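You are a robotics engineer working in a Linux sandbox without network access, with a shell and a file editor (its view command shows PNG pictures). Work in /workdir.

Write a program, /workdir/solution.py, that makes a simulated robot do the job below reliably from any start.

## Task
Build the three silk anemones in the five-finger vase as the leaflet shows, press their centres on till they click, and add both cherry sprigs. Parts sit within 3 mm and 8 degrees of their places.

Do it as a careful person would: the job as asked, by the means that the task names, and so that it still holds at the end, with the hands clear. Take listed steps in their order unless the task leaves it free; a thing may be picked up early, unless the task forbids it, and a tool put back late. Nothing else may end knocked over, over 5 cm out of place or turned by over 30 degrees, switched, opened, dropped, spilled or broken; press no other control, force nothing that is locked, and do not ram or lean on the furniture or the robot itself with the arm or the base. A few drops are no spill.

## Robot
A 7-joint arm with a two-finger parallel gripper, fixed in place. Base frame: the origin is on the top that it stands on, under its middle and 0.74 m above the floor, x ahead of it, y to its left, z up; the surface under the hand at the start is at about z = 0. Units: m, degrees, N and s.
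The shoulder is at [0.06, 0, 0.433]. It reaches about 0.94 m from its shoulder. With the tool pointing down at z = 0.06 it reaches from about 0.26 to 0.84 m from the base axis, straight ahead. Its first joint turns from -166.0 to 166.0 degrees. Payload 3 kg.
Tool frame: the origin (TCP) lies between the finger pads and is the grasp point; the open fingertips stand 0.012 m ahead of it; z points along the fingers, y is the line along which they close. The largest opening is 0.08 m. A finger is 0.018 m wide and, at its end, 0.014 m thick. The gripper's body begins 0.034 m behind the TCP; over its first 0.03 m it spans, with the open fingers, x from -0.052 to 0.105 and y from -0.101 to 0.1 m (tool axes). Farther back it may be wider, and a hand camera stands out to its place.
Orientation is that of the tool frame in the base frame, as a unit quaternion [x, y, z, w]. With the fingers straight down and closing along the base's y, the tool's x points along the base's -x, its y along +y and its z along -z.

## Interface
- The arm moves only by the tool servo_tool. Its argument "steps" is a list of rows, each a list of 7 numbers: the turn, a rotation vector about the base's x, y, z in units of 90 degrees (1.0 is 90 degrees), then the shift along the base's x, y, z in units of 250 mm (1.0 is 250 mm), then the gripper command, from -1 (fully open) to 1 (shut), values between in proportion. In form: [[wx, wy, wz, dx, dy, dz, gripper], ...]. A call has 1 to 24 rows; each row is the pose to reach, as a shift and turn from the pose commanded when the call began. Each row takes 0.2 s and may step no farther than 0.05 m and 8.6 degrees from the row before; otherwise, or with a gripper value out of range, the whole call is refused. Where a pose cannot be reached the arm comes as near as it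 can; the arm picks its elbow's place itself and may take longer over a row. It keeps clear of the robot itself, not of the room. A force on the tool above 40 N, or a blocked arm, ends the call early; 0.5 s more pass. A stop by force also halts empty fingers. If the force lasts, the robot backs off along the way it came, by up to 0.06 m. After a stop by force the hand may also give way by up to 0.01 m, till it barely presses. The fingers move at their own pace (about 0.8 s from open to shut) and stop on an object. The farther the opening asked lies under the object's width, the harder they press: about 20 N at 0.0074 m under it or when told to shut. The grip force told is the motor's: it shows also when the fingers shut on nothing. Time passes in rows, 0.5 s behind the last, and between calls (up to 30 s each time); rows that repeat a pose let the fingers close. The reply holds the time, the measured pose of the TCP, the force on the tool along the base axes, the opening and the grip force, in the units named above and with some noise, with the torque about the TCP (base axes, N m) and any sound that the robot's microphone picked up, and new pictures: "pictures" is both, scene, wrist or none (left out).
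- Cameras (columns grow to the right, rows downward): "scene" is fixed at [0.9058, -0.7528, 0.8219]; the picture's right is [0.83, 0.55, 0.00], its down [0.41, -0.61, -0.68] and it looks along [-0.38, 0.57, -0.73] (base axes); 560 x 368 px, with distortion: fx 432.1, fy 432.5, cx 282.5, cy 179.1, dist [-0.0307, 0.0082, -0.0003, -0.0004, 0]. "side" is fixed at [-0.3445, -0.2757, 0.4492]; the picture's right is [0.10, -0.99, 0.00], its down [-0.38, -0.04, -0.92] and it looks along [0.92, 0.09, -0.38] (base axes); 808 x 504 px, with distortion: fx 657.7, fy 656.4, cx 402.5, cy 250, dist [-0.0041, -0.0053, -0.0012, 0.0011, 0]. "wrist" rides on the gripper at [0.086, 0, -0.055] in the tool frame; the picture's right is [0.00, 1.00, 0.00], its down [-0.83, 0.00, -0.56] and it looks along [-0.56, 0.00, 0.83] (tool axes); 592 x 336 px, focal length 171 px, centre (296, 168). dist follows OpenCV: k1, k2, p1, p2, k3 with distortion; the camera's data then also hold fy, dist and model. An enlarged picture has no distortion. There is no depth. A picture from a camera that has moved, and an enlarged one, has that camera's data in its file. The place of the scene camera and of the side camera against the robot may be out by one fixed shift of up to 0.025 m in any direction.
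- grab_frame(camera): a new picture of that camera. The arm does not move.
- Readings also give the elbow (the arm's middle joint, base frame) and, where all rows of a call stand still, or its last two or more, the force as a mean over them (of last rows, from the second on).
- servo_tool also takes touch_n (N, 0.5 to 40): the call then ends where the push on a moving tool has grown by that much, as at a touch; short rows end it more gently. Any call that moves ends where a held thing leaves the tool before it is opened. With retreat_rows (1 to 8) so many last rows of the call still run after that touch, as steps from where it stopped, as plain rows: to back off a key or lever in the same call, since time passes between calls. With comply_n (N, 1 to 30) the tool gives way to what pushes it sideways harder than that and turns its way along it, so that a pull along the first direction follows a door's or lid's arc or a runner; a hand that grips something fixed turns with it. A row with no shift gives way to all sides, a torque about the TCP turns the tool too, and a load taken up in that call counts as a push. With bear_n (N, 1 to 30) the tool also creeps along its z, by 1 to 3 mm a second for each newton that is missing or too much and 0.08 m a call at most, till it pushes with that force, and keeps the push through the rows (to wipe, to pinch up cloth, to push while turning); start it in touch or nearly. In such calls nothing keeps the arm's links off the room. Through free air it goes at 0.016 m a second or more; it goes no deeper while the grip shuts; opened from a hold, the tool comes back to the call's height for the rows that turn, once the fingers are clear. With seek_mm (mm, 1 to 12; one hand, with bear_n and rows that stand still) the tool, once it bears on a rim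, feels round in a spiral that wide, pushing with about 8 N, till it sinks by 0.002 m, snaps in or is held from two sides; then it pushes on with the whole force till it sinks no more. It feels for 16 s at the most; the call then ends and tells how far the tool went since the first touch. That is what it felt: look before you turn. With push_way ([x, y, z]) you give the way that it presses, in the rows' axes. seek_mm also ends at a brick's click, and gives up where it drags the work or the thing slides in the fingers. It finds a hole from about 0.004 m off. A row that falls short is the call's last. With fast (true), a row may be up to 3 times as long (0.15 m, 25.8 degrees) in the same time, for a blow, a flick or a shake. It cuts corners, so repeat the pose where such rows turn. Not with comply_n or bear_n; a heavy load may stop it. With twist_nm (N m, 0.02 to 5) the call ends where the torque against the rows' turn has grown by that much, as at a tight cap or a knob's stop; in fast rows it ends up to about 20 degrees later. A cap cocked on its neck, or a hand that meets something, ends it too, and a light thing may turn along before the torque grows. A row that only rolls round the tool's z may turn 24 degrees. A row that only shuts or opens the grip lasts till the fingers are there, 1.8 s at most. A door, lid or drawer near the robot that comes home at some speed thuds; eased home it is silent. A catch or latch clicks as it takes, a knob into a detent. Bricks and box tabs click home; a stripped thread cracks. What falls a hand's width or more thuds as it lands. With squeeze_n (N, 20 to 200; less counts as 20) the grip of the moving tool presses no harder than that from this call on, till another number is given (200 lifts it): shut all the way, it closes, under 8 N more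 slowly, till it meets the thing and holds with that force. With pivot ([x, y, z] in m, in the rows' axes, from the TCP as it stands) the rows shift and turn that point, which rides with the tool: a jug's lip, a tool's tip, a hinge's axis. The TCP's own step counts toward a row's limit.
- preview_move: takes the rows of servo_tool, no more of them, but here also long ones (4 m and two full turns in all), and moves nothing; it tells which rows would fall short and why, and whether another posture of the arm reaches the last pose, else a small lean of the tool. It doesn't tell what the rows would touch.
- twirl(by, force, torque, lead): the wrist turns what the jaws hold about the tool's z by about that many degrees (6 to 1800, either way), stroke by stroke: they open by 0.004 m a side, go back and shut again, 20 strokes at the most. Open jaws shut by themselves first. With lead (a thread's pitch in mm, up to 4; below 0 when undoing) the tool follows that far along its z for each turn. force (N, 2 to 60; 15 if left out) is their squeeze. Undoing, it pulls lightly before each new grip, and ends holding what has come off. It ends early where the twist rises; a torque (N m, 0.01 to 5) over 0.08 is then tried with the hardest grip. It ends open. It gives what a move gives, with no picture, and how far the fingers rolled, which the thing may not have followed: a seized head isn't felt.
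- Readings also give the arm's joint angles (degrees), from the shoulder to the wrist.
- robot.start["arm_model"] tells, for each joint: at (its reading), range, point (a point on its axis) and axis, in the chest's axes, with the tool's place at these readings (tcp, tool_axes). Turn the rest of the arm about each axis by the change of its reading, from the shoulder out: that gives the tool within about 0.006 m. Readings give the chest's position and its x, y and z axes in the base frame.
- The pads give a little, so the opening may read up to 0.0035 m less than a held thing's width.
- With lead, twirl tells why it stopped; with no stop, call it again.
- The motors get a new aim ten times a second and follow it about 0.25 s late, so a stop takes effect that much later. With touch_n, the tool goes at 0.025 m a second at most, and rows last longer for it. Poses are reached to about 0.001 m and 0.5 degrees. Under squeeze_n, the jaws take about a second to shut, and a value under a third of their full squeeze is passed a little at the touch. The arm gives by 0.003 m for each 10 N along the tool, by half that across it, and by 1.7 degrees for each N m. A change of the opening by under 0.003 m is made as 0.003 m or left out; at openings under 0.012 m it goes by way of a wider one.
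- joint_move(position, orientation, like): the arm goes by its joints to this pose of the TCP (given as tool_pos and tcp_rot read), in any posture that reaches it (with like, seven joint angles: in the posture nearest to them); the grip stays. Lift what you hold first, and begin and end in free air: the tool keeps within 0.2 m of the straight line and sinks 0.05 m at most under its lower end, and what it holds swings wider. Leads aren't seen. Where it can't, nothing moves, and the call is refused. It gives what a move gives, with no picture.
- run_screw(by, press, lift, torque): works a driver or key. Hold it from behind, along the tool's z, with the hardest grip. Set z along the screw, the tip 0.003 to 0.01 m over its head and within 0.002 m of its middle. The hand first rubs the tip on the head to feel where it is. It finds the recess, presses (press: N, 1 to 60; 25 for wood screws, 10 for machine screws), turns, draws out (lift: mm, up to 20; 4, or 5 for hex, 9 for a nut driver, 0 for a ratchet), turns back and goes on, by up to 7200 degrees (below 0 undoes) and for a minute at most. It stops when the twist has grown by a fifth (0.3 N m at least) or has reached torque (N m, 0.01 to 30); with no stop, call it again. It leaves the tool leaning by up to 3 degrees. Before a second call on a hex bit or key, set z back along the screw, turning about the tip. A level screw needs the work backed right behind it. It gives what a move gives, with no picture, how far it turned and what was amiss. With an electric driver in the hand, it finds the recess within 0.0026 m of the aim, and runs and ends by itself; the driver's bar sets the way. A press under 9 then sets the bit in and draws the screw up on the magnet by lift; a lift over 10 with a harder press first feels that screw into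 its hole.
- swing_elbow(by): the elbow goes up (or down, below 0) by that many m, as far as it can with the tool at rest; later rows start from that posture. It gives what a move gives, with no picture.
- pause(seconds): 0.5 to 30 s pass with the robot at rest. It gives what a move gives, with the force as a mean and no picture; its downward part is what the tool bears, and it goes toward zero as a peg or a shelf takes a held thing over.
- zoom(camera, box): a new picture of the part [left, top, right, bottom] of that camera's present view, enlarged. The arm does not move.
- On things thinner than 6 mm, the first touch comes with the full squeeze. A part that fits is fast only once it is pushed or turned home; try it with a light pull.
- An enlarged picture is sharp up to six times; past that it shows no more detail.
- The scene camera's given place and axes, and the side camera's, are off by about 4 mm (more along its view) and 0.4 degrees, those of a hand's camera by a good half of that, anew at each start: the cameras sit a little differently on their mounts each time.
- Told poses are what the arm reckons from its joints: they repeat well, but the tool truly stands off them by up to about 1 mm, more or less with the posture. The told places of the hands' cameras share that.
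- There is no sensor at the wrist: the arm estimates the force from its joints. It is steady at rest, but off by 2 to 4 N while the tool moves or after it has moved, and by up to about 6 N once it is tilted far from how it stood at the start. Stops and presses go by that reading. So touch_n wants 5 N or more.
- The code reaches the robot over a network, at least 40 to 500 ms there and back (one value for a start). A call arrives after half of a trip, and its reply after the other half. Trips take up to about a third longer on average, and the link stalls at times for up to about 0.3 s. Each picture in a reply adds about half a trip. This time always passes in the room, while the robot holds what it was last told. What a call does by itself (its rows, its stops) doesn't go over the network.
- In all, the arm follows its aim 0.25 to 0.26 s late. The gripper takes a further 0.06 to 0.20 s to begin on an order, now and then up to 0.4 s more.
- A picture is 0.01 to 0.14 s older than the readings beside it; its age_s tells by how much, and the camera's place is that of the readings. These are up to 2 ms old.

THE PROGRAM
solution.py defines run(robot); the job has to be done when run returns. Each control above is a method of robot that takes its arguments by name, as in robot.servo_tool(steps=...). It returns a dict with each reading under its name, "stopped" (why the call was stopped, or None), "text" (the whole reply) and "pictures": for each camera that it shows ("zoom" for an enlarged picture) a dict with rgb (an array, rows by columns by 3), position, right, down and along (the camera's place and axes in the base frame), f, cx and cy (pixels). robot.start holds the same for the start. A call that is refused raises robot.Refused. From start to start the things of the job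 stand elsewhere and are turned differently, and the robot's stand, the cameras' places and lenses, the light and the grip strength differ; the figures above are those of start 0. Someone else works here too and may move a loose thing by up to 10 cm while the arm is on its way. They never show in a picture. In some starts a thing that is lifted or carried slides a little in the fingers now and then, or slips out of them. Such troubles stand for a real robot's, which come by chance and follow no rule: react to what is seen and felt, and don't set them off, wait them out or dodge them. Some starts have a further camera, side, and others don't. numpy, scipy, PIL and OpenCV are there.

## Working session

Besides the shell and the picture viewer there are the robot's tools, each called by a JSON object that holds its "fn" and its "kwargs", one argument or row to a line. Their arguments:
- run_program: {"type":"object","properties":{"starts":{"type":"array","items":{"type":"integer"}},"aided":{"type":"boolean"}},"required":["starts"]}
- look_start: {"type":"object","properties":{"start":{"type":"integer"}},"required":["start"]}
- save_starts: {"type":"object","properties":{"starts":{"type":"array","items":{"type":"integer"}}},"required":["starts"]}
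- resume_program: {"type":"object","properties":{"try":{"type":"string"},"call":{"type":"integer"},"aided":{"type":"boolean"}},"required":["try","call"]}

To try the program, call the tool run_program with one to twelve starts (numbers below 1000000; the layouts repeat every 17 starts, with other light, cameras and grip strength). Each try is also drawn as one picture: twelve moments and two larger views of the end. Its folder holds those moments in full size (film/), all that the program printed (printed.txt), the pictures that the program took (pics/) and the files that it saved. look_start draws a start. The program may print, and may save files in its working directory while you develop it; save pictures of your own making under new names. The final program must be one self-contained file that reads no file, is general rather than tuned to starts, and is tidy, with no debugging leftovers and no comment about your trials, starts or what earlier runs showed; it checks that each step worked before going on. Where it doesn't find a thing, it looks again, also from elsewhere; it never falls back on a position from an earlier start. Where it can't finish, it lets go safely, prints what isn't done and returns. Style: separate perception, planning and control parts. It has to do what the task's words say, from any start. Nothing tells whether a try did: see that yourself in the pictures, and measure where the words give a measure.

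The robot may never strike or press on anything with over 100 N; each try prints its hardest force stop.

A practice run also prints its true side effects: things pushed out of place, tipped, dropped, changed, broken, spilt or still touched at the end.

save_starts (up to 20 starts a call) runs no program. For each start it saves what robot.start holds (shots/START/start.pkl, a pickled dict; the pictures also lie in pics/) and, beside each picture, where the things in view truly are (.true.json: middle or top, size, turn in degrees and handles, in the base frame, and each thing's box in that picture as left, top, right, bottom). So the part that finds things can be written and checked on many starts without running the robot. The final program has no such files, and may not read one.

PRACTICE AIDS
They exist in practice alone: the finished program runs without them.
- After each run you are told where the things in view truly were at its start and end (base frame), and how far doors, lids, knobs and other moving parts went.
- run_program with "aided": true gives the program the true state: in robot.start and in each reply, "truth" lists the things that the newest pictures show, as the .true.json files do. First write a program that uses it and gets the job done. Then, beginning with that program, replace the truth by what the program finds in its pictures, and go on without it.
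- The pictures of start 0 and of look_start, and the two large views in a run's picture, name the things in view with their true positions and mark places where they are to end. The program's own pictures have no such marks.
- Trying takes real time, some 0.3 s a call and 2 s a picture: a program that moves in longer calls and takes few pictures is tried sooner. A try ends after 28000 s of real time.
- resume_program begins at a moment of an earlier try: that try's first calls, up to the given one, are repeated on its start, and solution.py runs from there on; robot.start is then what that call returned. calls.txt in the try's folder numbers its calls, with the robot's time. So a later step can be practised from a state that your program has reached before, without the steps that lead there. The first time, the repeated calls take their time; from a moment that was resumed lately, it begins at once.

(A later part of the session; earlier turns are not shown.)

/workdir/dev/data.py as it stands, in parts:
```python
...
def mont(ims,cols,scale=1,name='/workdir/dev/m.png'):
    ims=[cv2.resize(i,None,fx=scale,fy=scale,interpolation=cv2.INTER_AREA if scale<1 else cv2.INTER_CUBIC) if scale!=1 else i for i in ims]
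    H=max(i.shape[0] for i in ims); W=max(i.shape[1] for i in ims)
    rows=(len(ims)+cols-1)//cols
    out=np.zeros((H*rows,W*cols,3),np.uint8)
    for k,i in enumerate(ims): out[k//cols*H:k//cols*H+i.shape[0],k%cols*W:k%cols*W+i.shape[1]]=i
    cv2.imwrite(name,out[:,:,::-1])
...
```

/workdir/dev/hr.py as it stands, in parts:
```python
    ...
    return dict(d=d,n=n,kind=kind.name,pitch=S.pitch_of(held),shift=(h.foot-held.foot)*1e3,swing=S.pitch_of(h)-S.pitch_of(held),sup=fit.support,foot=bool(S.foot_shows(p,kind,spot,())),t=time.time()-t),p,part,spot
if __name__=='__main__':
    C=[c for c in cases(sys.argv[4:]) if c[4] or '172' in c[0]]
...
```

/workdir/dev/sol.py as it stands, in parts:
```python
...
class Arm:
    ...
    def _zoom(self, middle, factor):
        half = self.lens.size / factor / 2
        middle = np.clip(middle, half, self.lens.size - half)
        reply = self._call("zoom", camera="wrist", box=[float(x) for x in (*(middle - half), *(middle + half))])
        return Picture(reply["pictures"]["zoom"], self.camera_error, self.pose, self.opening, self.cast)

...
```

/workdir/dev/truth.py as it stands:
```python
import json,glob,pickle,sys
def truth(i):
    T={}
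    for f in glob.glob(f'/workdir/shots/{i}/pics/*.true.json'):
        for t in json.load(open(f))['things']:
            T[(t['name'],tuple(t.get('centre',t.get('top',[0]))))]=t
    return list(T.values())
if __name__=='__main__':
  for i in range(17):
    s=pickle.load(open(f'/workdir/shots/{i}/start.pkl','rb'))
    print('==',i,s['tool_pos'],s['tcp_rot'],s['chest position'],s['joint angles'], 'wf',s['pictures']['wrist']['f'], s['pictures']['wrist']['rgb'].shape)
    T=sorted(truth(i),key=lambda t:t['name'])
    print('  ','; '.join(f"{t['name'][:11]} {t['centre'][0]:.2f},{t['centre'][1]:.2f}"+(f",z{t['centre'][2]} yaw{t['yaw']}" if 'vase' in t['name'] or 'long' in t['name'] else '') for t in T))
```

```bash
cd /workdir; cat runs/082_start1011/printed.txt | cut -c1-300; python3 - <<'E'
import re
L=[l.split() for l in open('/workdir/runs/082_start1011/calls.txt')]
out=[];prev=None
for l in L:
    if not l or not l[0].isdigit(): continue
    n=int(l[0])
    if 380<=n<=900:
        c={'servo_tool':'s','joint_move':'j','zoom':'Z','pause':'P','grab_frame':'G'}.get(l[3],l[3])
        if n%20==0: out.append(f'\n{n}({l[1]}):')
        out.append(c)
print(''.join(out))
E
ls runs/082_start1011/pics | grep png | sort -n | tr '\n' ' ' | sed 's/_zoom.png//g' | cut -c1-1500; sed -n '/^class Scene/,$p' dev/src/26_parts.py
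```

```text
Not done: the centre for tube 5: it isn't to be seen.
Not done: the centre for tube 3: it isn't to be seen.

380(515.5):jZssZsssjjjjjjjjjjZj
400(540.8):jjjjjjssssssjjZjZjZj
420(570.2):jZsjjZssZsssjjjjjjjZ
440(594.6):ZsssjZjZsjjZssZsssjj
460(623.9):jjjjjjjZZssssssZsZsP
480(648.3):sZsjjZssZsssjjjjjjjj
500(675.0):ZZsssZsZssZsjjssssjj
520(708.8):jZssZssssssjjjjjjjjj
540(730.0):ZZjZZjjjjjjjjjZjjjjj
560(751.7):ZjjjjjjjZjjjjjZjjjjZ
580(769.5):jjjjjjjjjjjjjZjjjjjj
600(790.0):jjZjjjjZjjjjjjZjjjjZ
620(810.6):ZsssZsZssZsjZjZjZjjZ
640(833.5):jZjZjjZjZjZjZjZjjjZj
660(874.0):jjZjjZjjjjZjjZjZjZjZ
680(911.4):jZjZjZjZjjjZjjjZjjjj
700(952.9):jjZjjjjjZjZjjjZjZjZj
720(989.9):ZjZjjZjjjZjZjjZjZjjZ
740(1025.3):jZjZjZjZjjjZjjjZjZjj
760(1074.7):jjZjjZjZjZjZjZjZjZjZ
780(1104.8):jjjZjZjZjZjZjZjjZjjj
800(1135.8):ZjjZsjjjZssZsssjjjjj
820(1173.9):jjjjjjjjjjjZZjjjjZZj
840(1194.7):jjjjjjjjZjjjjjjZjjjj
860(1215.6):jjjZjjjjjjZjjjZjjjjj
880(1235.6):jjZjjjjjjjjjZjjjZjjj
900(1257.8):j
000_scene.png 000_side.png 000_wrist.png 003 006 008 010 013 015 018 020 024 027 034 038 042 055 056 060 063 066 071 075 089 091 092 097 099 102 107 111 131 133 134 139 141 144 150 154 168 169 177 179 182 187 190 211 212 216 218 221 227 230 251 252 256 258 261 265 268 289 291 292 298 300 304 309 312 324 325 330 332 336 342 345 364 365 371 373 378 382 385 404 405 412 414 419 423 426 441 458 460 462 465 469 472 484 485 490 492 496 499 513 514 521 523 527 532 535 547 548 552 554 557 569 572 589 590 592 593 603 609 617 623 629 643 652 657 664 670 671 675 677 680 683 685 687 690 692 694 697 699 701 703 706 710 714 717 722 725 728 730 732 734 736 738 740 744 748 756 762 764 768 770 772 774 776 779 783 786 789 791 794 796 798 800 802 806 811 813 818 821 823 825 827 829 831 833 835 839 841 844 846 848 850 853 857 860 865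 868 889 890 895 896 906 913 921 928 932 940 951 955 960 965 966 973 975 978 981 983 985 987 990 993 996 998 1000 1002 1004 1006 1008 1012 1017 1019 1022 1024 1026 1028 1030 1033 1038 1040 1045 1047 1050 1052 1054 1056 1058 1062 1066 1068 1075 1078 1080 1082 1084 1086 1088 1090 1092 1094 1096 1098 1100 1103 1107 1109 1114 1116 1119 1122 1124 1126 1128 1132 1135 1139 1141 1143 1145 1147 1149 1151 1153 1157 1161 1164 1167 1169 1171 1173 1175 1178 1182 1184 1189 1191 1194 1196 1198 1200 1202 1206 1210 1212 1218 1221 1223 1225 1227 1229 1231 1233 1235 1239 1243 1246 1258 1259 1266 1268 1271 1276 1279 1294 1295 1300 1303 1306 1307 1313 1316 1319 
class Scene:
    table: Table = None
    vase: Vase = None
    rack: Rack = None
    leaflet: Leaflet = None
    loose: list = field(default_factory=list)
    stacks: list = field(default_factory=lambda: [[] for _ in range(5)])   # what each tube holds, from below

    @property
    def parts(self):
        return self.loose + [part for stack in self.stacks for part in stack]

    @property
    def known(self):
        return all(thing is not None for thing in (self.vase, self.rack, self.leaflet))

    def stock(self, kind, colour):
        return [part for part in self.loose if part.kind is kind and part.colour == colour]

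    def spheres(self, without=()):
        things = [thing for thing in [self.vase, self.rack, self.leaflet] + self.parts
                  if thing is not None and not any(thing is other for other in without)]
        return np.vstack([thing.spheres() for thing in things])

    def screens(self, without=()):
        """What may hide a thing from the camera."""
        return np.vstack([robot_stand(), self.spheres(without) + [0, 0, 0, 0.001]])

    def walls(self):
        """The room's walls run along the table behind the leaflet and past the end it stands at."""
        table = self.table
        along, across, _ = np.sign(table.local(self.leaflet.middle + self.leaflet.across * Leaflet.DEPTH))
        plate = np.array(STAND)[CORNERS, np.arange(3)]
        end = max(Table.HALF[0] + 0.07, (along * table.local(plate)[:, 0]).max() + 0.03)
        return [(table.share(0, across), -across * table.across),
                (table.place([along * end, 0, 0]), -along * table.along)]

    def entry(self, tube):
        """What the next part of this tube goes to first: the mouth, or the tip of the stem's pin."""
        stack = self.stacks[tube]
        return Spot(stack[0].spot.at(stack[0].kind.height), stack[0].spot.axis) if stack else self.vase.mouth(tube)

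    def seat(self, tube, kind):
        """Where the next part of this tube belongs."""
        stack = self.stacks[tube]
        if not stack:
            mouth = self.vase.mouth(tube)
            return Spot(mouth.at(-Vase.DEPTH), mouth.axis)
        stem = stack[0]
        below = sum(part.kind.rise + part.kind.play for part in stack)
        return Spot(stem.spot.at(stem.kind.height - PIN_LENGTH + below + kind.play), stem.spot.axis)

    def move_stack(self, tube, move):
        for part in self.stacks[tube]:
            part.spot = part.spot.in_base(move)

    def move_vase(self, vase):
        """The vase is the same either way round; it keeps the nearer of the two headings."""
        self.vase = self.vase or vase
        spin = turn(UP * ((vase.yaw - self.vase.yaw + np.pi / 2) % np.pi - np.pi / 2))
        move = Pose(vase.middle - spin @ self.vase.middle, spin)
        self.vase = Vase(vase.middle, self.vase.yaw + rotvec_of(spin)[2])
        for tube in range(5):
            self.move_stack(tube, move)
```

```bash
cd /workdir/dev; cat > g.py <<'E'
"""g.py run cols scale a-b|n,n : montage of a plain run's pictures by call number"""
import sys,glob,os,cv2,numpy as np
from data import mont
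def table(run):
    d='/workdir/runs/'+run
    calls=[(int(l.split()[0]),l.split()[1]) for l in open(d+'/calls.txt') if l.split() and l.split()[0].isdigit() and l.split()[-1]=='zoom']
    files=sorted(glob.glob(d+'/pics/*_zoom.png'),key=lambda f:int(os.path.basename(f).split('_')[0]))
    return [(c,t,f) for (c,t),f in zip(calls,files)]
if __name__=='__main__':
    T=table(sys.argv[1]); want=set()
    for a in sys.argv[4].split(','):
        lo,hi=(a.split('-')+[a])[:2]; want|=set(range(int(lo),int(hi)+1))
    ims=[]
    for c,t,f in T:
        if c in want:
            im=cv2.imread(f)[:,:,::-1].copy()
            if not os.environ.get('W'): im=im[:,96:496].copy()
            cv2.putText(im,f'{c} {t}s',(4,22),0,0.7,(255,255,0),2); ims.append(im)
    mont(ims,int(sys.argv[2]),float(sys.argv[3]))
E
python3 g.py 082_start1011 6 0.6 380-545
```

```text
(no output)
```

View /workdir/dev/m.png

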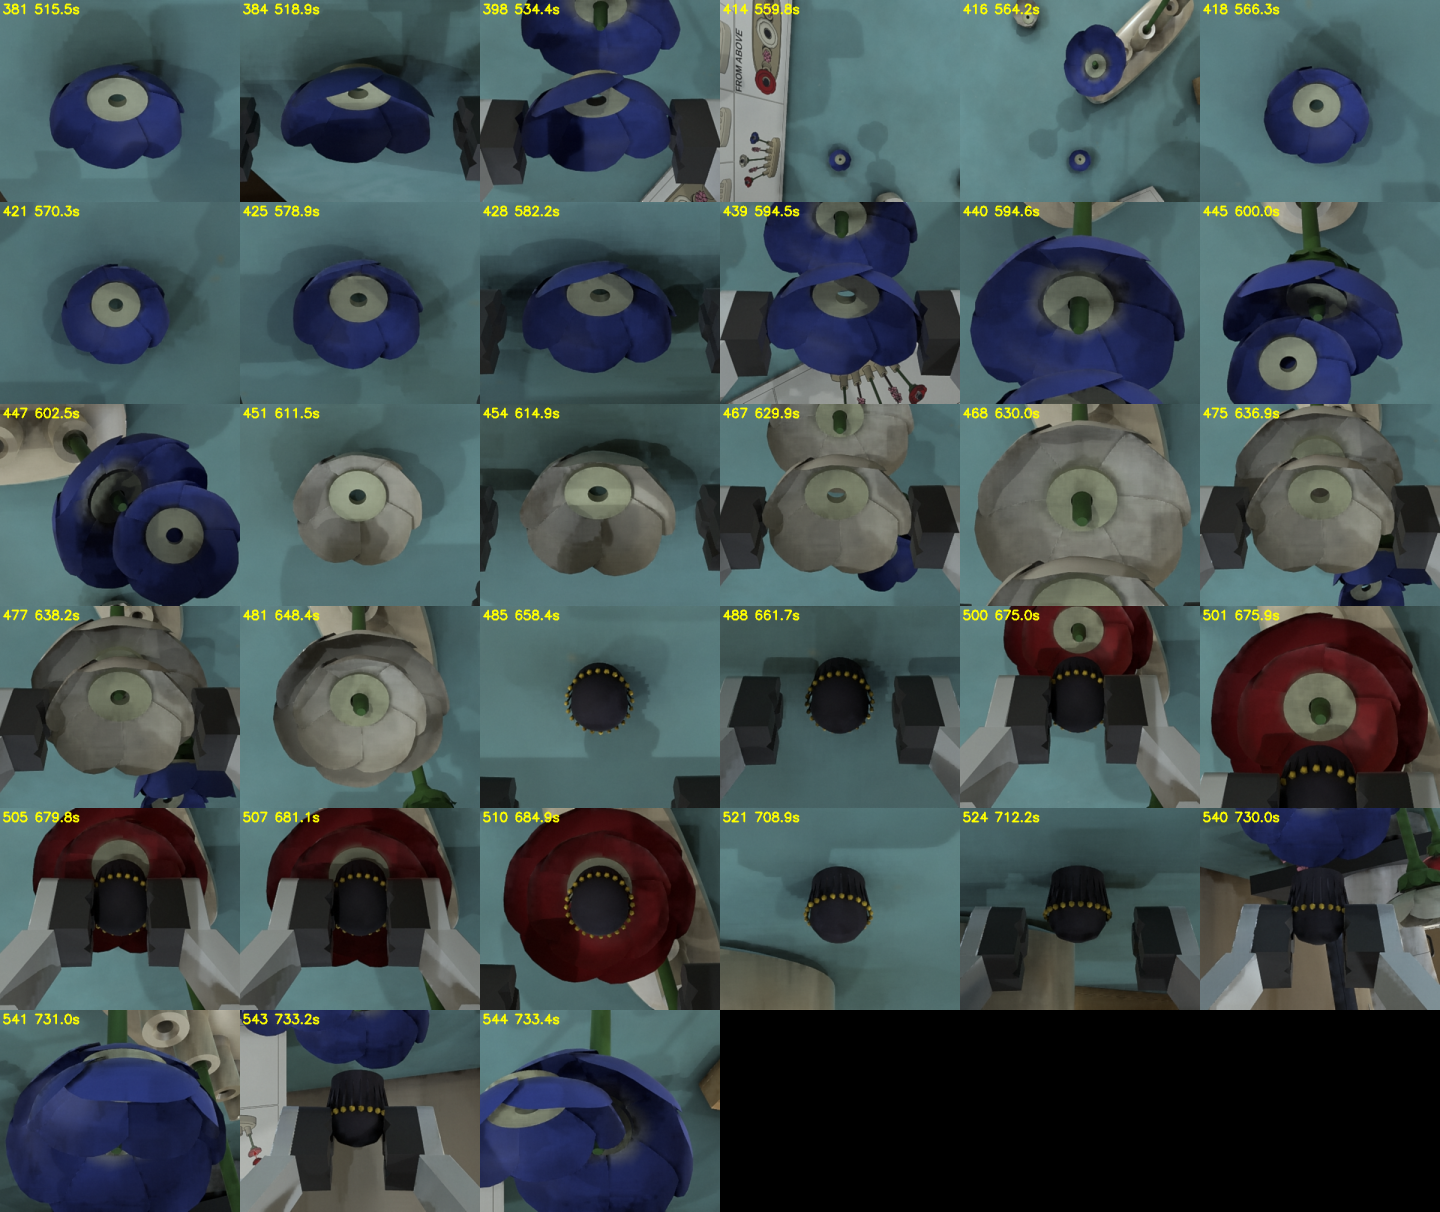

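```bash
cd /workdir; sed -n '1,/^class Scene/p' dev/src/26_parts.py
```

```text
def rod_edges(picture, spot, pieces, low, **traits):
    """The silhouette of convex pieces on one axis, from a height up; each piece has a weight."""
    edges = []
    for outline, weight in pieces:
        if outline[-1][0] > low + 0.002:
            cut = ((low, outline[0][1]),) + outline[1:] if outline[0][0] < low else outline
            edge = outline_edge(picture, spot, cut, **traits)
            keep = (edge.points - spot.foot) @ spot.axis > (low + 0.0005 if low else -1)
            for other, _ in pieces:
                if other is not outline and other[-1][0] > low + 0.002:
                    keep &= ~covered(picture, edge.points, spot, other)
            edges.append(replace(edge.only(keep), weight=weight))
    return edges


def foot_edge(picture, kind, spot):
    """The end of a rod, as far as it shows past the rod's wider top."""
    top, traits = (kind.outline[2:], {"darker": True}) if kind is SPRIG else (kind.outline[1:], {"colour": "olive"})
    edge = circle_edge(picture, spot, 0.0005, SHAFT_RADIUS, 36, **traits)
    down = unit(picture.project(spot.foot) - picture.project(spot.at(0.01)))
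    edge = replace(edge.only(edge.normals @ down > 0.4), weight=0.4)
    return edge.only(~covered(picture, edge.points, spot, top) & ~picture.behind_hand(edge.points))


def tip_edge(picture, kind, spot):
    """The end of a stem's pin; in the shade of the fingers it has no colour."""
    edge = outline_edge(picture, spot, kind.outline[5:], 32, darker=True)
    up = unit(picture.project(spot.at(kind.height)) - picture.project(spot.at(kind.height - 0.01)))
    return replace(edge.only(edge.normals @ up > 0.5), weight=0.3)


def foot_shows(picture, kind, spot, blockers):
    edge = foot_edge(picture, kind, spot)
    edge = edge.only(~hidden_by(blockers, picture.eye, edge.points))
    if edge.weight < 0.2 or not picture.inside(picture.project(edge.points), 3).all():
        return False
    found, strength = nearest_steps(picture, edge, 1.5)
    if edge.colour:
        strength *= 1 - picture.sample(picture.colour("green"), found + 4 * edge.normals)
    return strength.mean() > 0.45


def stick_edges(picture, part, spot):
    """The edges of a stem or a sprig; where it stands in a hole, that hole's rim is one of them."""
    kind = part.kind
    if part.sunk:
        end = circle_edge(picture, spot, part.sunk, Rack.BORE_RADIUS, 24, darker=True, weight=0.5)
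        end = end.only(~covered(picture, end.points, spot, ((part.sunk, SHAFT_RADIUS), (0.06, SHAFT_RADIUS)), 0.0)
                       & ~covered(picture, end.points, spot, kind.outline[2:], 0.002))
    else:
        end = foot_edge(picture, kind, spot)
    if kind in STEMS:
        shaft, collar, pin = ((0, SHAFT_RADIUS), kind.outline[1]), kind.outline[1:4], kind.outline[4:]
        ends = [end] if part.sunk else [end, tip_edge(picture, kind, spot)]
        return ends + rod_edges(picture, spot, [(shaft, 0.35), (collar, 0.3), (pin, 0.35)], part.sunk, colour="olive")
    head = outline_edge(picture, spot, kind.outline[2:], colour="pink", weight=0.3, rough=True)
    shaft = rod_edges(picture, spot, [(((0, 0.0037), (0.066, SHAFT_RADIUS)), 0.9)], part.sunk, darker=True)[0]
    return [end, head, shaft.only(~covered(picture, shaft.points, spot, kind.outline[2:], 0.003))]


def centre_edges(picture, spot):
    """Its string of gold beads, and its dark outline away from them."""
    beads = circle_edge(picture, spot, BEADS_HEIGHT, BEADS_RADIUS, 48, colour="gold", beads=True, weight=0.7)
    body = outline_edge(picture, spot, CENTRE.outline, darker=True, weight=0.8)
    heights = (body.points - spot.foot) @ spot.axis
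    return [beads.only(~hidden_by(balls(spot.at(np.array([0.006, 0.0115])), 0.0085), picture.eye, beads.points)),
            body.only((heights < 0.006) | (heights > 0.0145)), replace(body, rough=True, weight=0.3)]


def part_edges(picture, part, spot):
    """The edges of a part at this spot."""
    kind = part.kind
    if kind in RODS:
        return stick_edges(picture, part, spot)
    if kind is CENTRE:
        return centre_edges(picture, spot)
    facing = unit(picture.eye - spot.foot) @ spot.axis
    weight = min(1, 2 * abs(facing))
    hole = circle_edge(picture, spot, kind.rise if facing > 0 else COUNTERSINK, HOLE_RADIUS, 24,
                       darker=True, weight=0.4 * weight)
    if kind is CALYX and facing < -0.4:
        return [circle_edge(picture, spot, *kind.outline[1], 64, colour="green", weight=0.4), hole,
                circle_edge(picture, spot, 0.0, HOLE_RADIUS + COUNTERSINK, 32, weight=0.2)]
    if kind is CALYX:
        rim = (circle_edge(picture, spot, kind.rise, 0.0135, 64) if facing > 0.4
               else outline_edge(picture, spot, kind.outline))
        return [replace(rim, colour="green", weight=0.6), hole]
    hub = circle_edge(picture, spot, kind.rise if facing > 0 else 0.0, HUB_RADIUS, 48, weight=0.6 * weight)
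    petals = outline_edge(picture, spot, [(height - 0.001, radius - 0.001) for height, radius in kind.outline[1:]],
                          colour=part.colour if part.colour in COLOURS else "plain", weight=0.6, rough=True)
    return [petals] + [edge.only(seen_through(picture, edge.points, spot, kind.height - 0.001, kind.radius - 0.001)
                                 | (facing < 0)) for edge in (hub, hole)]


def fit_part(part, pictures, frame, spread, radius, blockers=()):
    """Where the pictures show the part, and the fit."""
    fit = Fit(lambda picture, move: part_edges(picture, part, part.spot.in_base(move)),
              pictures, frame, spread, blockers=blockers).run(radius)
    return part.spot.in_base(fit.move), fit


def fit_resting(part, picture, radius, blockers):
    """Fit a part on the table or in the rack; a rod that has dropped back into its hole may lean there."""
    upright = part.spot.axis[2] > 0.9
    lean, spin = 1.5 if part.sunk else 0.0, 0.0 if upright else 4.0
    frame = Pose(part.spot.at(part.sunk) if upright else part.middle, np.eye(3))

    def fit_at(spot):
        return fit_part(replace(part, spot=spot), [picture], frame, [radius / 2, radius / 2, 0.0002, lean, lean, spin],
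                        radius, blockers)
    first = fit_at(part.spot)
    if not part.sunk or first[1].support > 0.6:
        return first
    axes = unit(UP + heading(YAWS[::4]) * np.tan(np.radians(Rack.LEAN)))
    best = max((fit_at(Spot(frame.p - axis * part.sunk, axis)) for axis in axes), key=lambda found: found[1].score)
    return best if best[1].score > first[1].score + 0.15 else first


def blossoms_show(picture, spot):
    """Whether a sprig's head shows at this spot; from above it hides the shaft."""
    return np.mean(picture.colour_at("pink", circle(spot.at(0.1), spot.axis, 0.006, 16), 0.0)) > 0.4


def fit_from(part, start, picture, spread, radius, blockers=()):
    """Fit a held part, beginning with it at this spot."""
    fit = Fit(lambda picture, move: part_edges(picture, part, start.in_base(move)), [picture], picture.tool, spread,
              blockers=blockers)
    fit.search(radius).refine((9, 7, 6, 5, 4, 3, 2.5, 2))
    return start.in_base(fit.move), fit


def swung(spot, tool, roll, swing):
    """The spot turned between the fingers by these degrees."""
    R = turn(tool.R @ np.radians([roll, swing, 0]))
    return spot.in_base(Pose(tool.p - R @ tool.p, R))


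def slid(kind, spot, picture, length):
    """A held rod slid down by this length and swung so that its foot shows at the same place."""
    sight, grip = unit(spot.foot - picture.eye), spot.at(kind.hold)
    foot = spot.foot + sight * length / max(-sight @ spot.axis, 0.3)
    return Spot(foot, unit(grip - foot))


def fit_held_rod(part, picture, blockers):
    """The nearest swing at which the rod's foot shows; a stem's collar and tip then tell how far it has slid."""
    def sound(found):
        return found[1].support > SURE and foot_shows(picture, part.kind, found[0], blockers)
    first = fit_part(part, [picture], picture.tool, [0.001, 0.0007, 0.001, 1.5, 2, 0], 0.005, blockers)
    others = (fit_from(part, swung(part.spot, picture.tool, 0, swing), picture, [0.002, 0.002, 0.004, 3, 3, 0], 0.004,
                       blockers) for size in range(0, 28, 3) for swing in {size, -size})
    better = (other for other in others if other[1].merit > first[1].merit + 0.08)
    spot, fit = best = next(filter(sound, chain([first], better)), first)
    for length in np.arange(-0.008, 0.021, 0.004) if part.kind in STEMS and fit.support < 0.85 else ():
        other = fit_from(part, slid(part.kind, spot, picture, length), picture, [0.001] * 3 + [1, 1, 0], 0.002,
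                         blockers)
        if sound(other) and other[1].merit > max(fit.merit + 0.1, best[1].merit):
            best = other
    return best


def fit_held(part, picture, blockers):
    """Where the part sits in the fingers; it may have slid or swung since it was last seen."""
    if part.kind in RODS:
        return fit_held_rod(part, picture, blockers)
    spot, best = fit_part(part, [picture], picture.tool, [0.002, 0.0007, 0.001, 1.5, 4, 0], 0.005)
    score = best.score + 0.06
    for roll, swing in [(roll, swing) for swing in (0, -16, 16, -32, 32) for roll in (0, -12, 12)]:
        if best.support > 0.72:
            break
        other, fit = fit_from(part, swung(part.spot, picture.tool, roll, swing), picture,
                              [0.005, 0.002, 0.005, 12, 12, 0], 0.012)
        if fit.score - 0.002 * abs(swing) > score:
            spot, best, score = other, fit, fit.score - 0.002 * abs(swing)
    return spot, best


def shaft_share(part, picture, points, blockers):
    """The share of these places at which a rod like this one shows; a half if they are out of sight."""
    points = points[~picture.behind_hand(points, 0.0015) & ~hidden_by(blockers, picture.eye, points)
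                    & picture.inside(picture.project(points))]
    if len(points) < 3:
        return 0.5
    if part.kind in STEMS:
        return np.mean(picture.colour_at("olive", points) > 0.4)
    side = unit(np.cross(part.spot.axis, picture.eye - points[0])) * 0.0065
    middle, left, right, bark = (picture.sample(picture.tones, picture.project(where))[:, 2] for where in (
        points, points - side, points + side, part.spot.at(part.sunk + np.linspace(0.002, 0.03, 15))))
    stands_out = (middle < np.minimum(left, right) - 0.15) | (middle < np.maximum(left, right) - 0.6)
    return np.mean(stands_out & (middle < np.percentile(bark, 80) + 0.25) | (picture.colour_at("pink", points) > 0.4))


def still_held(part, picture, blockers):
    """False where the picture shows that the held part has left its spot: a rod has to end where it should."""
    if part.kind in RODS:
        end, axis = part.spot.at(part.sunk), part.spot.axis
        beyond = unit(np.cross(axis, np.cross(picture.eye - end, axis)))
        own, past = (shaft_share(part, picture, segment(end + way * near, end + way * far, 0.0007), blockers)
                     for way, near, far in ((axis, 0.002, 0.012), (beyond, 0.0075, 0.011)))
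        return own >= 0.5 >= past
    spot, fit = fit_part(part, [picture], picture.tool, [0.002, 0.001, 0.001, 3, 4, 0], 0.005)
    return fit.support > 0.3 and np.linalg.norm(np.cross(spot.foot - part.spot.foot, part.spot.axis)) < 0.003


def fit_mouth(mouth, pictures, radius, blockers=()):
    fit = Fit(lambda picture, move: mouth_edges(picture, mouth.in_base(move)), pictures,
              Pose(mouth.foot, np.eye(3)), [radius / 2, radius / 2, 0.0002, 0, 0, 0], blockers=blockers).run(radius)
    return mouth.in_base(fit.move), fit


def fit_pin(stack, pictures, radius, blockers=()):
    """Fit the stem by its pin and by the topmost of the parts on it."""
    stem, top = stack[0], stack[-1]

    def edges_of(picture, move):
        spot = stem.spot.in_base(move)
        if top is stem:
            return part_edges(picture, stem, spot)
        pin = stem.kind.outline[4:]
        low = (top.spot.at(top.kind.rise) - stem.spot.foot) @ stem.spot.axis
        edges = rod_edges(picture, spot, [(pin, 1.0)], low, colour="green")
        return edges + [replace(edge, weight=edge.weight * 0.5).only(~covered(picture, edge.points, spot, pin))
                        for edge in part_edges(picture, top, top.spot.in_base(move))]
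    frame = Pose(stem.spot.at(stem.sunk), frame_about(stem.spot.axis))
    spread = [radius / 4, radius / 4, 0.0003, 0.7, 0.7, 0]
    return max((Fit(edges_of, pictures, frame, spread, blockers=blockers).run(reach) for reach in (radius, radius / 3)),
               key=lambda fit: fit.support)


def sits_home(part, stack, pictures, blockers):
    """Whether the pictures show the part at its spot on top of the stack, or in the empty tube."""
    if part.kind is SPRIG:
        return all(blossoms_show(picture, part.spot) for picture in pictures)
    frame = Pose(part.spot.at(part.sunk), frame_about(part.spot.axis))
    if part.kind in STEMS:
        return fit_part(part, pictures, frame, [0.0005, 0.0005, 0.002, 1, 1, 0], 0.006, blockers)[1].support > 0.35
    stem, bare = stack[0], part.kind is not CENTRE

    def edges_of(picture, move):
        return [edge.only(~(bare & covered(picture, edge.points, stem.spot, stem.kind.outline[4:])))
                for edge in part_edges(picture, part, part.spot.in_base(move))]
    aside = 0.0004 * len(pictures)
    fit = Fit(edges_of, pictures, frame, [aside, aside, 0.004, 2, 2, 0], blockers=blockers).run(0.006)
    spot = part.spot.in_base(fit.move)
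    height = (spot.foot - part.spot.foot) @ part.spot.axis
    return (fit.support > 0.35 and angle_between(spot.axis, part.spot.axis) < 10
            and (abs(height) < 0.0023 if bare else -0.004 < height < 0.008))


def resting_spots(kind, place, pictures):
    """The ways in which a part that shows at this place may lie there, the likeliest first."""
    if kind in RODS:
        seen_at, test = (0.092, ("bark", 0.005, 0.06)) if kind is SPRIG else (kind.height / 2, ("green", 0.01, 0.11))
        spots = [Spot(place + UP * 0.006 - axis * seen_at, axis) for axis in heading(np.radians(range(0, 360, 4)))]
        evidence = np.array([rod_evidence(pictures, spot, *test) for spot in spots])
        evidence = ndimage.gaussian_filter1d(evidence, 1.5, mode="wrap")
        peaks = np.flatnonzero(evidence == ndimage.maximum_filter1d(evidence, 15, mode="wrap"))
        return [Spot(spots[i].at(slide), spots[i].axis)
                for i in peaks[np.argsort(-evidence[peaks])[:2]] for slide in (0.0, -0.022, 0.022)]
    tilts, sides = (np.radians([40, 75, 105, 140]), YAWS[::4]) if kind in RINGS else ([np.pi / 2], YAWS[::2])
    axes = [UP, -UP] + [UP * np.cos(tilt) + side * np.sin(tilt) for tilt in tilts for side in heading(sides)]
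    return [resting(kind, place, axis) for axis in axes]


def resting(kind, middle, axis):
    """The spot at which the part lies on the table with its middle over a place."""
    lowest = min(height * axis[2] - radius * np.hypot(*axis[:2]) for height, radius in kind.outline)
    return Spot((middle - axis * kind.height / 2) * [1, 1, 0] - UP * lowest, axis)


def petals_match(ring, pictures):
    """Whether petals of the ring's colour reach as far as its rim, and no farther."""
    def share(grow):
        rim = circle(ring.spot.at(ring.kind.height - 0.002), ring.spot.axis, ring.kind.radius + grow, 24)
        return np.mean([picture.sample(likeness(picture, ring.colour), picture.project(rim)) for picture in pictures])
    return share(-0.005) > 0.45 > share(0.004)


def fit_fallen(kind, colour, spots, pictures, blockers):
    """The part as it lies, fitted from the best of several first guesses; None if none holds.

    Each picture rates a fit by itself, as views from different postures differ by a millimetre or two.
    """
    found, score = None, 0.3
    spreads = [[0.008, 0.008, 0.001, 1.5, 1.5, 6], [0.008] * 3 + [6] * 3] if kind in RODS else [[0.008] * 3 + [12] * 3]
    for spread, start in product(spreads, spots):
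        part = Part(kind, colour, start)
        frame = Pose(part.middle, np.eye(3))
        fit = fit_part(part, pictures, frame, spread, 0.016, blockers)[1]
        part.spot = start.in_base(fit.refine((6, 5, 4, 3, 2.5, 2)).move)
        views = [fit_part(part, [picture], frame, [0.001] * 3 + [2] * 3, 0.003, blockers)[1] for picture in pictures]
        lowest = part.spheres()[:, 2].min()
        rating = np.mean([view.score for view in views]) - 30 * max(lowest - 0.003, -0.002 - lowest, 0.0)
        if (rating > score and min(view.support for view in views) > 0.25
                and (kind not in RINGS or petals_match(part, pictures))):
            found, score = part, rating
        if score > 0.75:
            break
    if found and found.spheres()[:, 2].min() < 0.003:
        axis = found.spot.axis
        found.spot = resting(kind, found.middle, UP * np.sign(axis[2]) if abs(axis[2]) > 0.985 else axis)
    return found


# ======================================================================================
# Perception: what is known of the room
# ======================================================================================

@dataclass
class Scene:
```

```bash
cd /workdir; cat dev/src/24_fit.py; sed -n '/^def /,$p' dev/src/20_pictures.py | head -120
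```

```text
# ======================================================================================
# Perception: fitting known shapes to the edges in close pictures
# ======================================================================================

SURE = 0.42    # the share of a shape's edges that a picture has to bear out


@dataclass
class Edge:
    """Points on one edge of a thing, in the base frame, with their outward normals in a picture."""
    points: np.ndarray
    normals: np.ndarray
    colour: str = None       # what lies inside it
    darker: bool = False     # whether the inside has to be darker than the outside
    weight: float = 1.0      # the share it has in the fit
    rough: bool = False      # only good for finding the thing, not for measuring it
    beads: bool = False      # a string of beads of the colour, not a step in colour

    def only(self, keep):
        return replace(self, points=self.points[keep], normals=self.normals[keep],
                       weight=self.weight * np.mean(keep) if len(keep) else 0.0)


def loop_edge(picture, points, **traits):
    uv = picture.project(points)
    normals = unit((np.roll(uv, -1, 0) - np.roll(uv, 1, 0))[:, ::-1] * [1, -1])
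    return Edge(points, normals * np.sign(np.sum(normals * (uv - uv.mean(0)))), **traits)


def circle_edge(picture, spot, height, radius, count=40, **traits):
    return loop_edge(picture, circle(spot.at(height), spot.axis, radius, count), **traits)


def outline_edge(picture, spot, outline, count=56, **traits):
    """The silhouette of a convex round shape."""
    points = np.vstack([circle(spot.at(height), spot.axis, radius, 60) for height, radius in outline])
    uv = picture.project(points)
    hull = cv2.convexHull(uv.astype(np.float32), returnPoints=False)[:, 0]
    hull = np.append(hull, hull[0])
    run = np.append(0, np.cumsum(np.linalg.norm(np.diff(uv[hull], axis=0), axis=1)))
    even = np.linspace(0, run[-1], count, endpoint=False)
    return loop_edge(picture, np.stack([np.interp(even, run, points[hull, i]) for i in range(3)], 1), **traits)


def covered(picture, points, spot, outline, grow=0.0004):
    """Which points appear inside the silhouette of a convex round shape."""
    shape = np.vstack([circle(spot.at(height), spot.axis, radius + grow, 24) for height, radius in outline])
    hull = cv2.convexHull(picture.project(shape).astype(np.float32))
    return np.array([cv2.pointPolygonTest(hull, (float(u), float(v)), False) > 0
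                     for u, v in picture.project(points)], bool)


def seen_through(picture, points, spot, height, radius):
    """Which points are seen through a round opening above them."""
    way = picture.eye - points
    middle = spot.at(height)
    crossing = points + way * ((middle - points) @ spot.axis / (way @ spot.axis))[:, None]
    return np.linalg.norm(crossing - middle, axis=1) < radius


def hidden_by(spheres, eye, points):
    """Which points lie behind any of the spheres."""
    if not len(spheres) or not len(points):
        return np.zeros(len(points), bool)
    way, rel = points - eye, spheres[:, :3] - eye
    length = np.linalg.norm(way, axis=1)[:, None]
    along = way @ rel.T / length
    return np.any((np.sum(rel * rel, 1) - along ** 2 < spheres[:, 3] ** 2) & (along < length) & (along > 0), 1)


def contrast(picture, image, uv, normals, span, darker):
    """Strength, 0 to 1, of the step in colour across each place."""
    inner, outer = picture.sample(image, uv - span * normals), picture.sample(image, uv + span * normals)
    step = (outer - inner) / (inner + outer + 16).mean(-1, keepdims=True) * 2
    size = np.maximum(step.mean(-1), 0) if darker else np.sqrt(np.mean(step * step, -1))
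    return size * size / (size * size + 0.012)


def bead_share(picture, edge, uv, blur=0.0):
    """How much of the beads' colour shows round each place."""
    blur = max(blur, 0.0005 * picture.scale(edge.points[0]))
    return picture.sample(cv2.GaussianBlur(picture.colour(edge.colour), (0, 0), blur), uv) * 3


def best_shift(picture, edges, radius):
    """The shift in pixels, within a radius, at which the edges match the picture best."""
    step = max(radius / 14, 0.8)
    shifts = np.mgrid[-14:15, -14:15].reshape(2, -1).T * step
    shifts = shifts[np.linalg.norm(shifts, axis=1) <= radius]
    image = cv2.GaussianBlur(picture.smooth, (0, 0), 0.45 * step)
    score = -0.06 * np.sum(shifts ** 2, 1) / radius ** 2 * sum(edge.weight for edge in edges)
    for edge in edges:
        uv = picture.project(edge.points) + shifts[:, None]
        span = (3.0 if edge.rough else 1.1) * step + 0.5
        strength = contrast(picture, image, uv, edge.normals, span, edge.darker)
        if edge.beads:
            strength = np.minimum(bead_share(picture, edge, uv, 0.45 * step), 1)
        elif edge.colour:
            inner, outer = (picture.sample(picture.colour(edge.colour), uv + side * (span + 1) * edge.normals)
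                            for side in (-1, 1))
            strength *= (0.2 + 0.8 * inner) * (1 - 0.5 * outer)
        score += edge.weight * (strength * picture.inside(uv)).mean(1)
    return shifts[score.argmax()]


def nearest_steps(picture, edge, radius):
    """Where the edge lies in the picture, looking along each normal, and how strong it is there."""
    uv = picture.project(edge.points)
    offsets = np.arange(-radius - 1.5, radius + 1.6, 0.5)
    across = uv[:, None] + offsets[:, None] * edge.normals[:, None]
    profile = picture.sample(picture.smooth, across)
    step = profile[:, 4:] - profile[:, :-4]
    size = np.maximum(step.mean(-1), 0) if edge.darker else np.linalg.norm(step, axis=-1)
    if edge.beads:
        size = bead_share(picture, edge, across[:, 2:-2])
    offsets = offsets[2:-2]
    best = 1 + (size * np.exp(-0.5 * (offsets / radius) ** 2))[:, 1:-1].argmax(1)
    before, peak, after = (size[np.arange(len(uv)), best + i] for i in (-1, 0, 1))
    nudge = 0.5 * (before - after) / np.minimum(before - 2 * peak + after, -1e-6)
    found = uv + (offsets[best] + 0.5 * np.clip(nudge, -1.5, 1.5))[:, None] * edge.normals
    if edge.beads:
        return found, np.minimum(peak, 1) * (np.abs(nudge) < 1.5)
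    strength = contrast(picture, picture.smooth, found, edge.normals, 1.5, edge.darker) * (np.abs(nudge) < 1.5)
    if edge.colour:
        strength *= 0.15 + 0.85 * picture.sample(picture.colour(edge.colour), found - 2.5 * edge.normals)
    return found, strength


class Fit:
    """Moves a shape, within what is known of it beforehand, till its edges lie on the pictures'.

    edges_of(picture, move) gives the edges of the shape after the rigid move (a Pose). The shape
    may shift along and turn about the axes of `frame` by about `spread` (three lengths, three
    angles in degrees); with camera_spread the hand camera's mounting error is fitted as well.
    """

    def __init__(self, edges_of, pictures, frame, spread, camera_spread=np.zeros(6), blockers=()):
        self.edges_of, self.pictures, self.frame, self.blockers = edges_of, pictures, frame, blockers
        self.spread = np.concatenate([spread, camera_spread]) * np.tile(np.repeat([1, np.pi / 180], 3), 2)
        self.first_error = pictures[0].error
        self.x = np.zeros(12)
        self.support = self.visible = 0.0
        self.supports = [0.0] * len(pictures)

    @property
    def score(self):
        """For telling rival fits apart."""
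        return self.support * min(self.visible, 1.0)

    @property
    def merit(self):
        """For rivals of which more or less is hidden: the edges that show count for or against each."""
        return (self.support - SURE) * self.visible

    @property
    def move(self):
        return self._move(self.x)

    @property
    def camera_error(self):
        return self.first_error + (self.x * self.spread)[6:]

    def _move(self, x):
        shift, spin = (x * self.spread)[:6].reshape(2, 3) @ self.frame.R.T
        R = turn(spin)
        return Pose(self.frame.p + shift - R @ self.frame.p, R)

    def _edges(self, picture):
        whole = self.edges_of(picture, self.move)
        edges = [edge.only(picture.inside(picture.project(edge.points), 3) & ~picture.behind_hand(edge.points)
                           & ~hidden_by(self.blockers, picture.eye, edge.points)) for edge in whole]
        return [edge for edge in edges if len(edge.points) > 2]

    def _solve(self, matches, tolerance):
        """Matches: picture, points, places found, normals, weights. Returns the misses in pixels."""
        unmoved = [self.move.to_tool(match[1]) for match in matches]
        weights = np.concatenate([match[4] for match in matches])

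        def misses(x):
            move = self._move(x)
            if self.spread[6:].any():
                for picture in self.pictures:
                    picture.correct(self.first_error + (x * self.spread)[6:])
            return np.concatenate([np.sum((picture.project(move.to_base(points)) - found) * normals, 1)
                                   for points, (picture, _, found, normals, _) in zip(unmoved, matches)])
        miss = misses(self.x)
        slope = np.stack([(misses(self.x + 1e-3 * nudge) - miss) / 1e-3 if spread else 0 * miss
                          for nudge, spread in zip(np.eye(12), self.spread)], 1)
        change = np.zeros(12)
        for _ in range(6):
            trust = weights * 24 / (1 + ((miss + slope @ change) / tolerance) ** 2) / tolerance ** 2
            weighted = slope.T * trust
            change = -np.linalg.solve(weighted @ slope + np.eye(12), weighted @ miss + self.x)
        self.x = self.x + change
        return misses(self.x)

    def search(self, radius):
        """Coarse step: shift the edges as a whole, by up to this many metres."""
        matches = []
        for picture in self.pictures:
            edges = self._edges(picture)
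            if edges:
                points = np.vstack([edge.points for edge in edges])
                pixels = max(radius * picture.scale(points.mean(0)), 3.0)
                found = picture.project(points) + best_shift(picture, edges, pixels)
                matches += [(picture, points, found, np.broadcast_to(way, found.shape),
                             np.full(len(points), (pixels / 14 + 1) ** -2 * pixels ** 2 / len(points)))
                            for way in np.eye(2)]
        if matches:
            self._solve(matches, pixels)
        return self

    def refine(self, radii=(4.0, 2.5, 2.0)):
        """Fine steps: draw each edge point to the nearest step in colour."""
        for radius in radii:
            matches, whole = [], dict.fromkeys(self.pictures, 1e-9)
            for picture in self.pictures:
                for edge in self._edges(picture):
                    if not edge.rough:
                        found, strength = nearest_steps(picture, edge, radius)
                        matches.append((picture, edge.points, found, edge.normals,
                                        strength * edge.weight / len(found)))
                        whole[picture] += edge.weight
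            if not matches:
                self.support = self.visible = 0.0
                break
            borne = np.concatenate([match[4] for match in matches]) * (np.abs(self._solve(matches, radius / 3)) < 1.3)
            self.support, self.visible = borne.sum() / sum(whole.values()), np.mean(list(whole.values()))
            self.supports = [borne[[match[0] is picture for match in matches for _ in match[4]]].sum() / whole[picture]
                             for picture in self.pictures]
        return self

    def run(self, radius):
        return self.search(radius).search(radius / 4).refine()


def mouth_edges(picture, mouth, empty=True):
    edges = [circle_edge(picture, mouth, 0.0, Vase.RIM_RADIUS, 32, weight=0.4)]
    if empty:
        bore = circle_edge(picture, mouth, -Vase.FUNNEL_DEPTH, Vase.BORE_RADIUS, 24, darker=True, weight=0.6)
        edges.append(bore.only(seen_through(picture, bore.points, mouth, 0.0, Vase.FUNNEL_RADIUS)))
    return edges


def fit_vase(vase, pictures, radius, camera_spread=np.zeros(6), filled=(), blockers=()):
    """The vase as the pictures show it, and the fit."""
    def edges_of(picture, move):
        return [edge for tube in range(5)
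                for edge in mouth_edges(picture, vase.mouth(tube).in_base(move), tube not in filled)]
    spread = [radius, radius, 0, 0, 0, 300 * radius]
    fit = Fit(edges_of, pictures, Pose(vase.middle, np.eye(3)), spread, camera_spread, blockers).run(radius)
    fit.refine((12, 12, 9, 9, 6, 6, 4, 4, 3, 2.5, 2, 2) if camera_spread.any() else (4, 2.5, 2))
    return Vase(fit.move.to_base(vase.middle), vase.yaw + rotvec_of(fit.move.R)[2]), fit
```

```bash
cd /workdir; python3 - <<'E'
import glob,re,collections
tot=0;C=collections.Counter()
for f in sorted(glob.glob('runs/0[4-8]*/log.txt')):
    L=open(f).read().split('\n')
    if len(L)<400: continue
    tot+=1; step=None
    for i,l in enumerate(L):
        m=re.match(r'\[\d+\] do_step (.*) cpu',l)
        if m: step=m.group(1)
        m=re.match(r'\[(\d+)\] find !! (\w+) ([\w ]+) \[(.*)\]',l)
        if m and any('left the tool' in x or 'check_hold Missing' in x or 'release Missing' in x for x in L[max(0,i-12):i]):
            near=[float(x) for x in m.group(4).split()]
            sh=any('sees_home' in x for x in L[max(0,i-8):i])
            res=next((x for x in L[i:] if re.match(r'\[\d+\] find -> ',x)),'?')[-5:]
            C[(m.group(3),'near flower' if sh else 'away',res)]+=1
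            if sh: print(f[5:17],m.group(1),step,near,res)
print(tot); 
for k in sorted(C): print(k,C[k])
E
```

```text
047_start89/ 425 2 small ring white [0.52, 0.07, 0.24]  True
047_start94/ 357 2 small ring white [0.44, -0.24, 0.24] False
047_start94/ 637 2 small ring white [0.44, -0.24, 0.19]  True
056_start116 185 2 long stem green [0.4, -0.19, 0.05]  True
13
('centre', 'away', ' True') 1
('centre', 'away', 'False') 1
('large ring', 'away', 'False') 1
('long stem', 'near flower', ' True') 1
('short stem', 'away', ' True') 1
('small ring', 'away', ' True') 5
('small ring', 'near flower', ' True') 2
('small ring', 'near flower', 'False') 1
```

```bash
cd /workdir; ls runs/*/log.txt | wc -l; wc -l runs/081*/log.txt | head -3; python3 - <<'E'
import glob,re,collections
tot=0;C=collections.Counter()
for f in sorted(glob.glob('runs/0[3-8]*/log.txt')):
    L=open(f).read().split('\n')
    if not any('do_step 3 sprig' in l for l in L) or not any('survey ->' in l for l in L): continue
    tot+=1; step=None
    for i,l in enumerate(L):
        m=re.match(r'\[\d+\] do_step (.*) cpu',l)
        if m: step=m.group(1)
        m=re.match(r'\[(\d+)\] find !! (\w+) ([\w ]+) \[(.*)\]',l)
        if m and any('left the tool' in x or 'check_hold Missing' in x or 'release Missing' in x for x in L[max(0,i-12):i]) and not any('set_down' in x for x in L[max(0,i-12):i]):
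            near=[float(x) for x in m.group(4).split()]
            sh=any('sees_home' in x for x in L[max(0,i-8):i])
            res=next((x for x in L[i:] if re.match(r'\[\d+\] find -> ',x)),'?')[-5:]
            C[(m.group(3),'near flower' if sh else 'away',res)]+=1
            if sh: print(f[5:17],m.group(1),step,near,res)
print(tot); 
for k in sorted(C): print(k,C[k])
E
```

```text
214
   410 runs/081_start201/log.txt
   208 runs/081_start202/log.txt
   206 runs/081_start203/log.txt
030_start17/ 207 0 large ring red [0.66, -0.18, 0.04]  True
030_start18/ 778 0 centre dark [0.59, -0.27, 0.15] False
030_start20/ 229 0 large ring red [0.46, -0.12, 0.15]  True
030_start25/ 1273 1 sprig pink [0.42, -0.09, 0.05] False
034_start20/ 313 4 small ring blue [0.44, 0.09, 0.15] False
034_start21/ 390 0 small ring red [0.53, -0.04, 0.15] False
034_start21/ 557 2 small ring white [0.53, 0.07, 0.19] False
040_start21/ 305 4 small ring blue [0.52, 0.17, 0.19] False
047_start89/ 425 2 small ring white [0.52, 0.07, 0.24]  True
047_start94/ 357 2 small ring white [0.44, -0.24, 0.24] False
047_start94/ 637 2 small ring white [0.44, -0.24, 0.19]  True
053_start98/ 365 2 small ring white [0.86, -0.17, 0.04]  True
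056_start116 185 2 long stem green [0.4, -0.19, 0.05]  True
070_start172 107 2 long stem green [0.39, -0.28, 0.05] False
070_start172 254 0 short stem green [0.39, -0.35, 0.05] False
074_start192 432 4 small ring blue [0.78, 0.39, 0.16]  True
074_start193 294 0 large ring red [0.35, -0.41, 0.15] False
074_start198 328 0 small ring red [0.77, -0.4, 0.04]  True
081_start207 380 4 small ring blue [0.64, -0.27, 0.06]  True
149
('calyx', 'away', 'False') 1
('centre', 'away', ' True') 3
('centre', 'away', 'False') 1
('centre', 'near flower', 'False') 1
('large ring', 'away', ' True') 1
('large ring', 'near flower', ' True') 2
('large ring', 'near flower', 'False') 1
('long stem', 'away', ' True') 4
('long stem', 'near flower', ' True') 1
('long stem', 'near flower', 'False') 1
('short stem', 'away', ' True') 5
('short stem', 'near flower', 'False') 1
('small ring', 'away', ' True') 6
('small ring', 'away', 'False') 1
('small ring', 'near flower', ' True') 6
('small ring', 'near flower', 'False') 5
('sprig', 'away', ' True') 2
('sprig', 'near flower', 'False') 1
```

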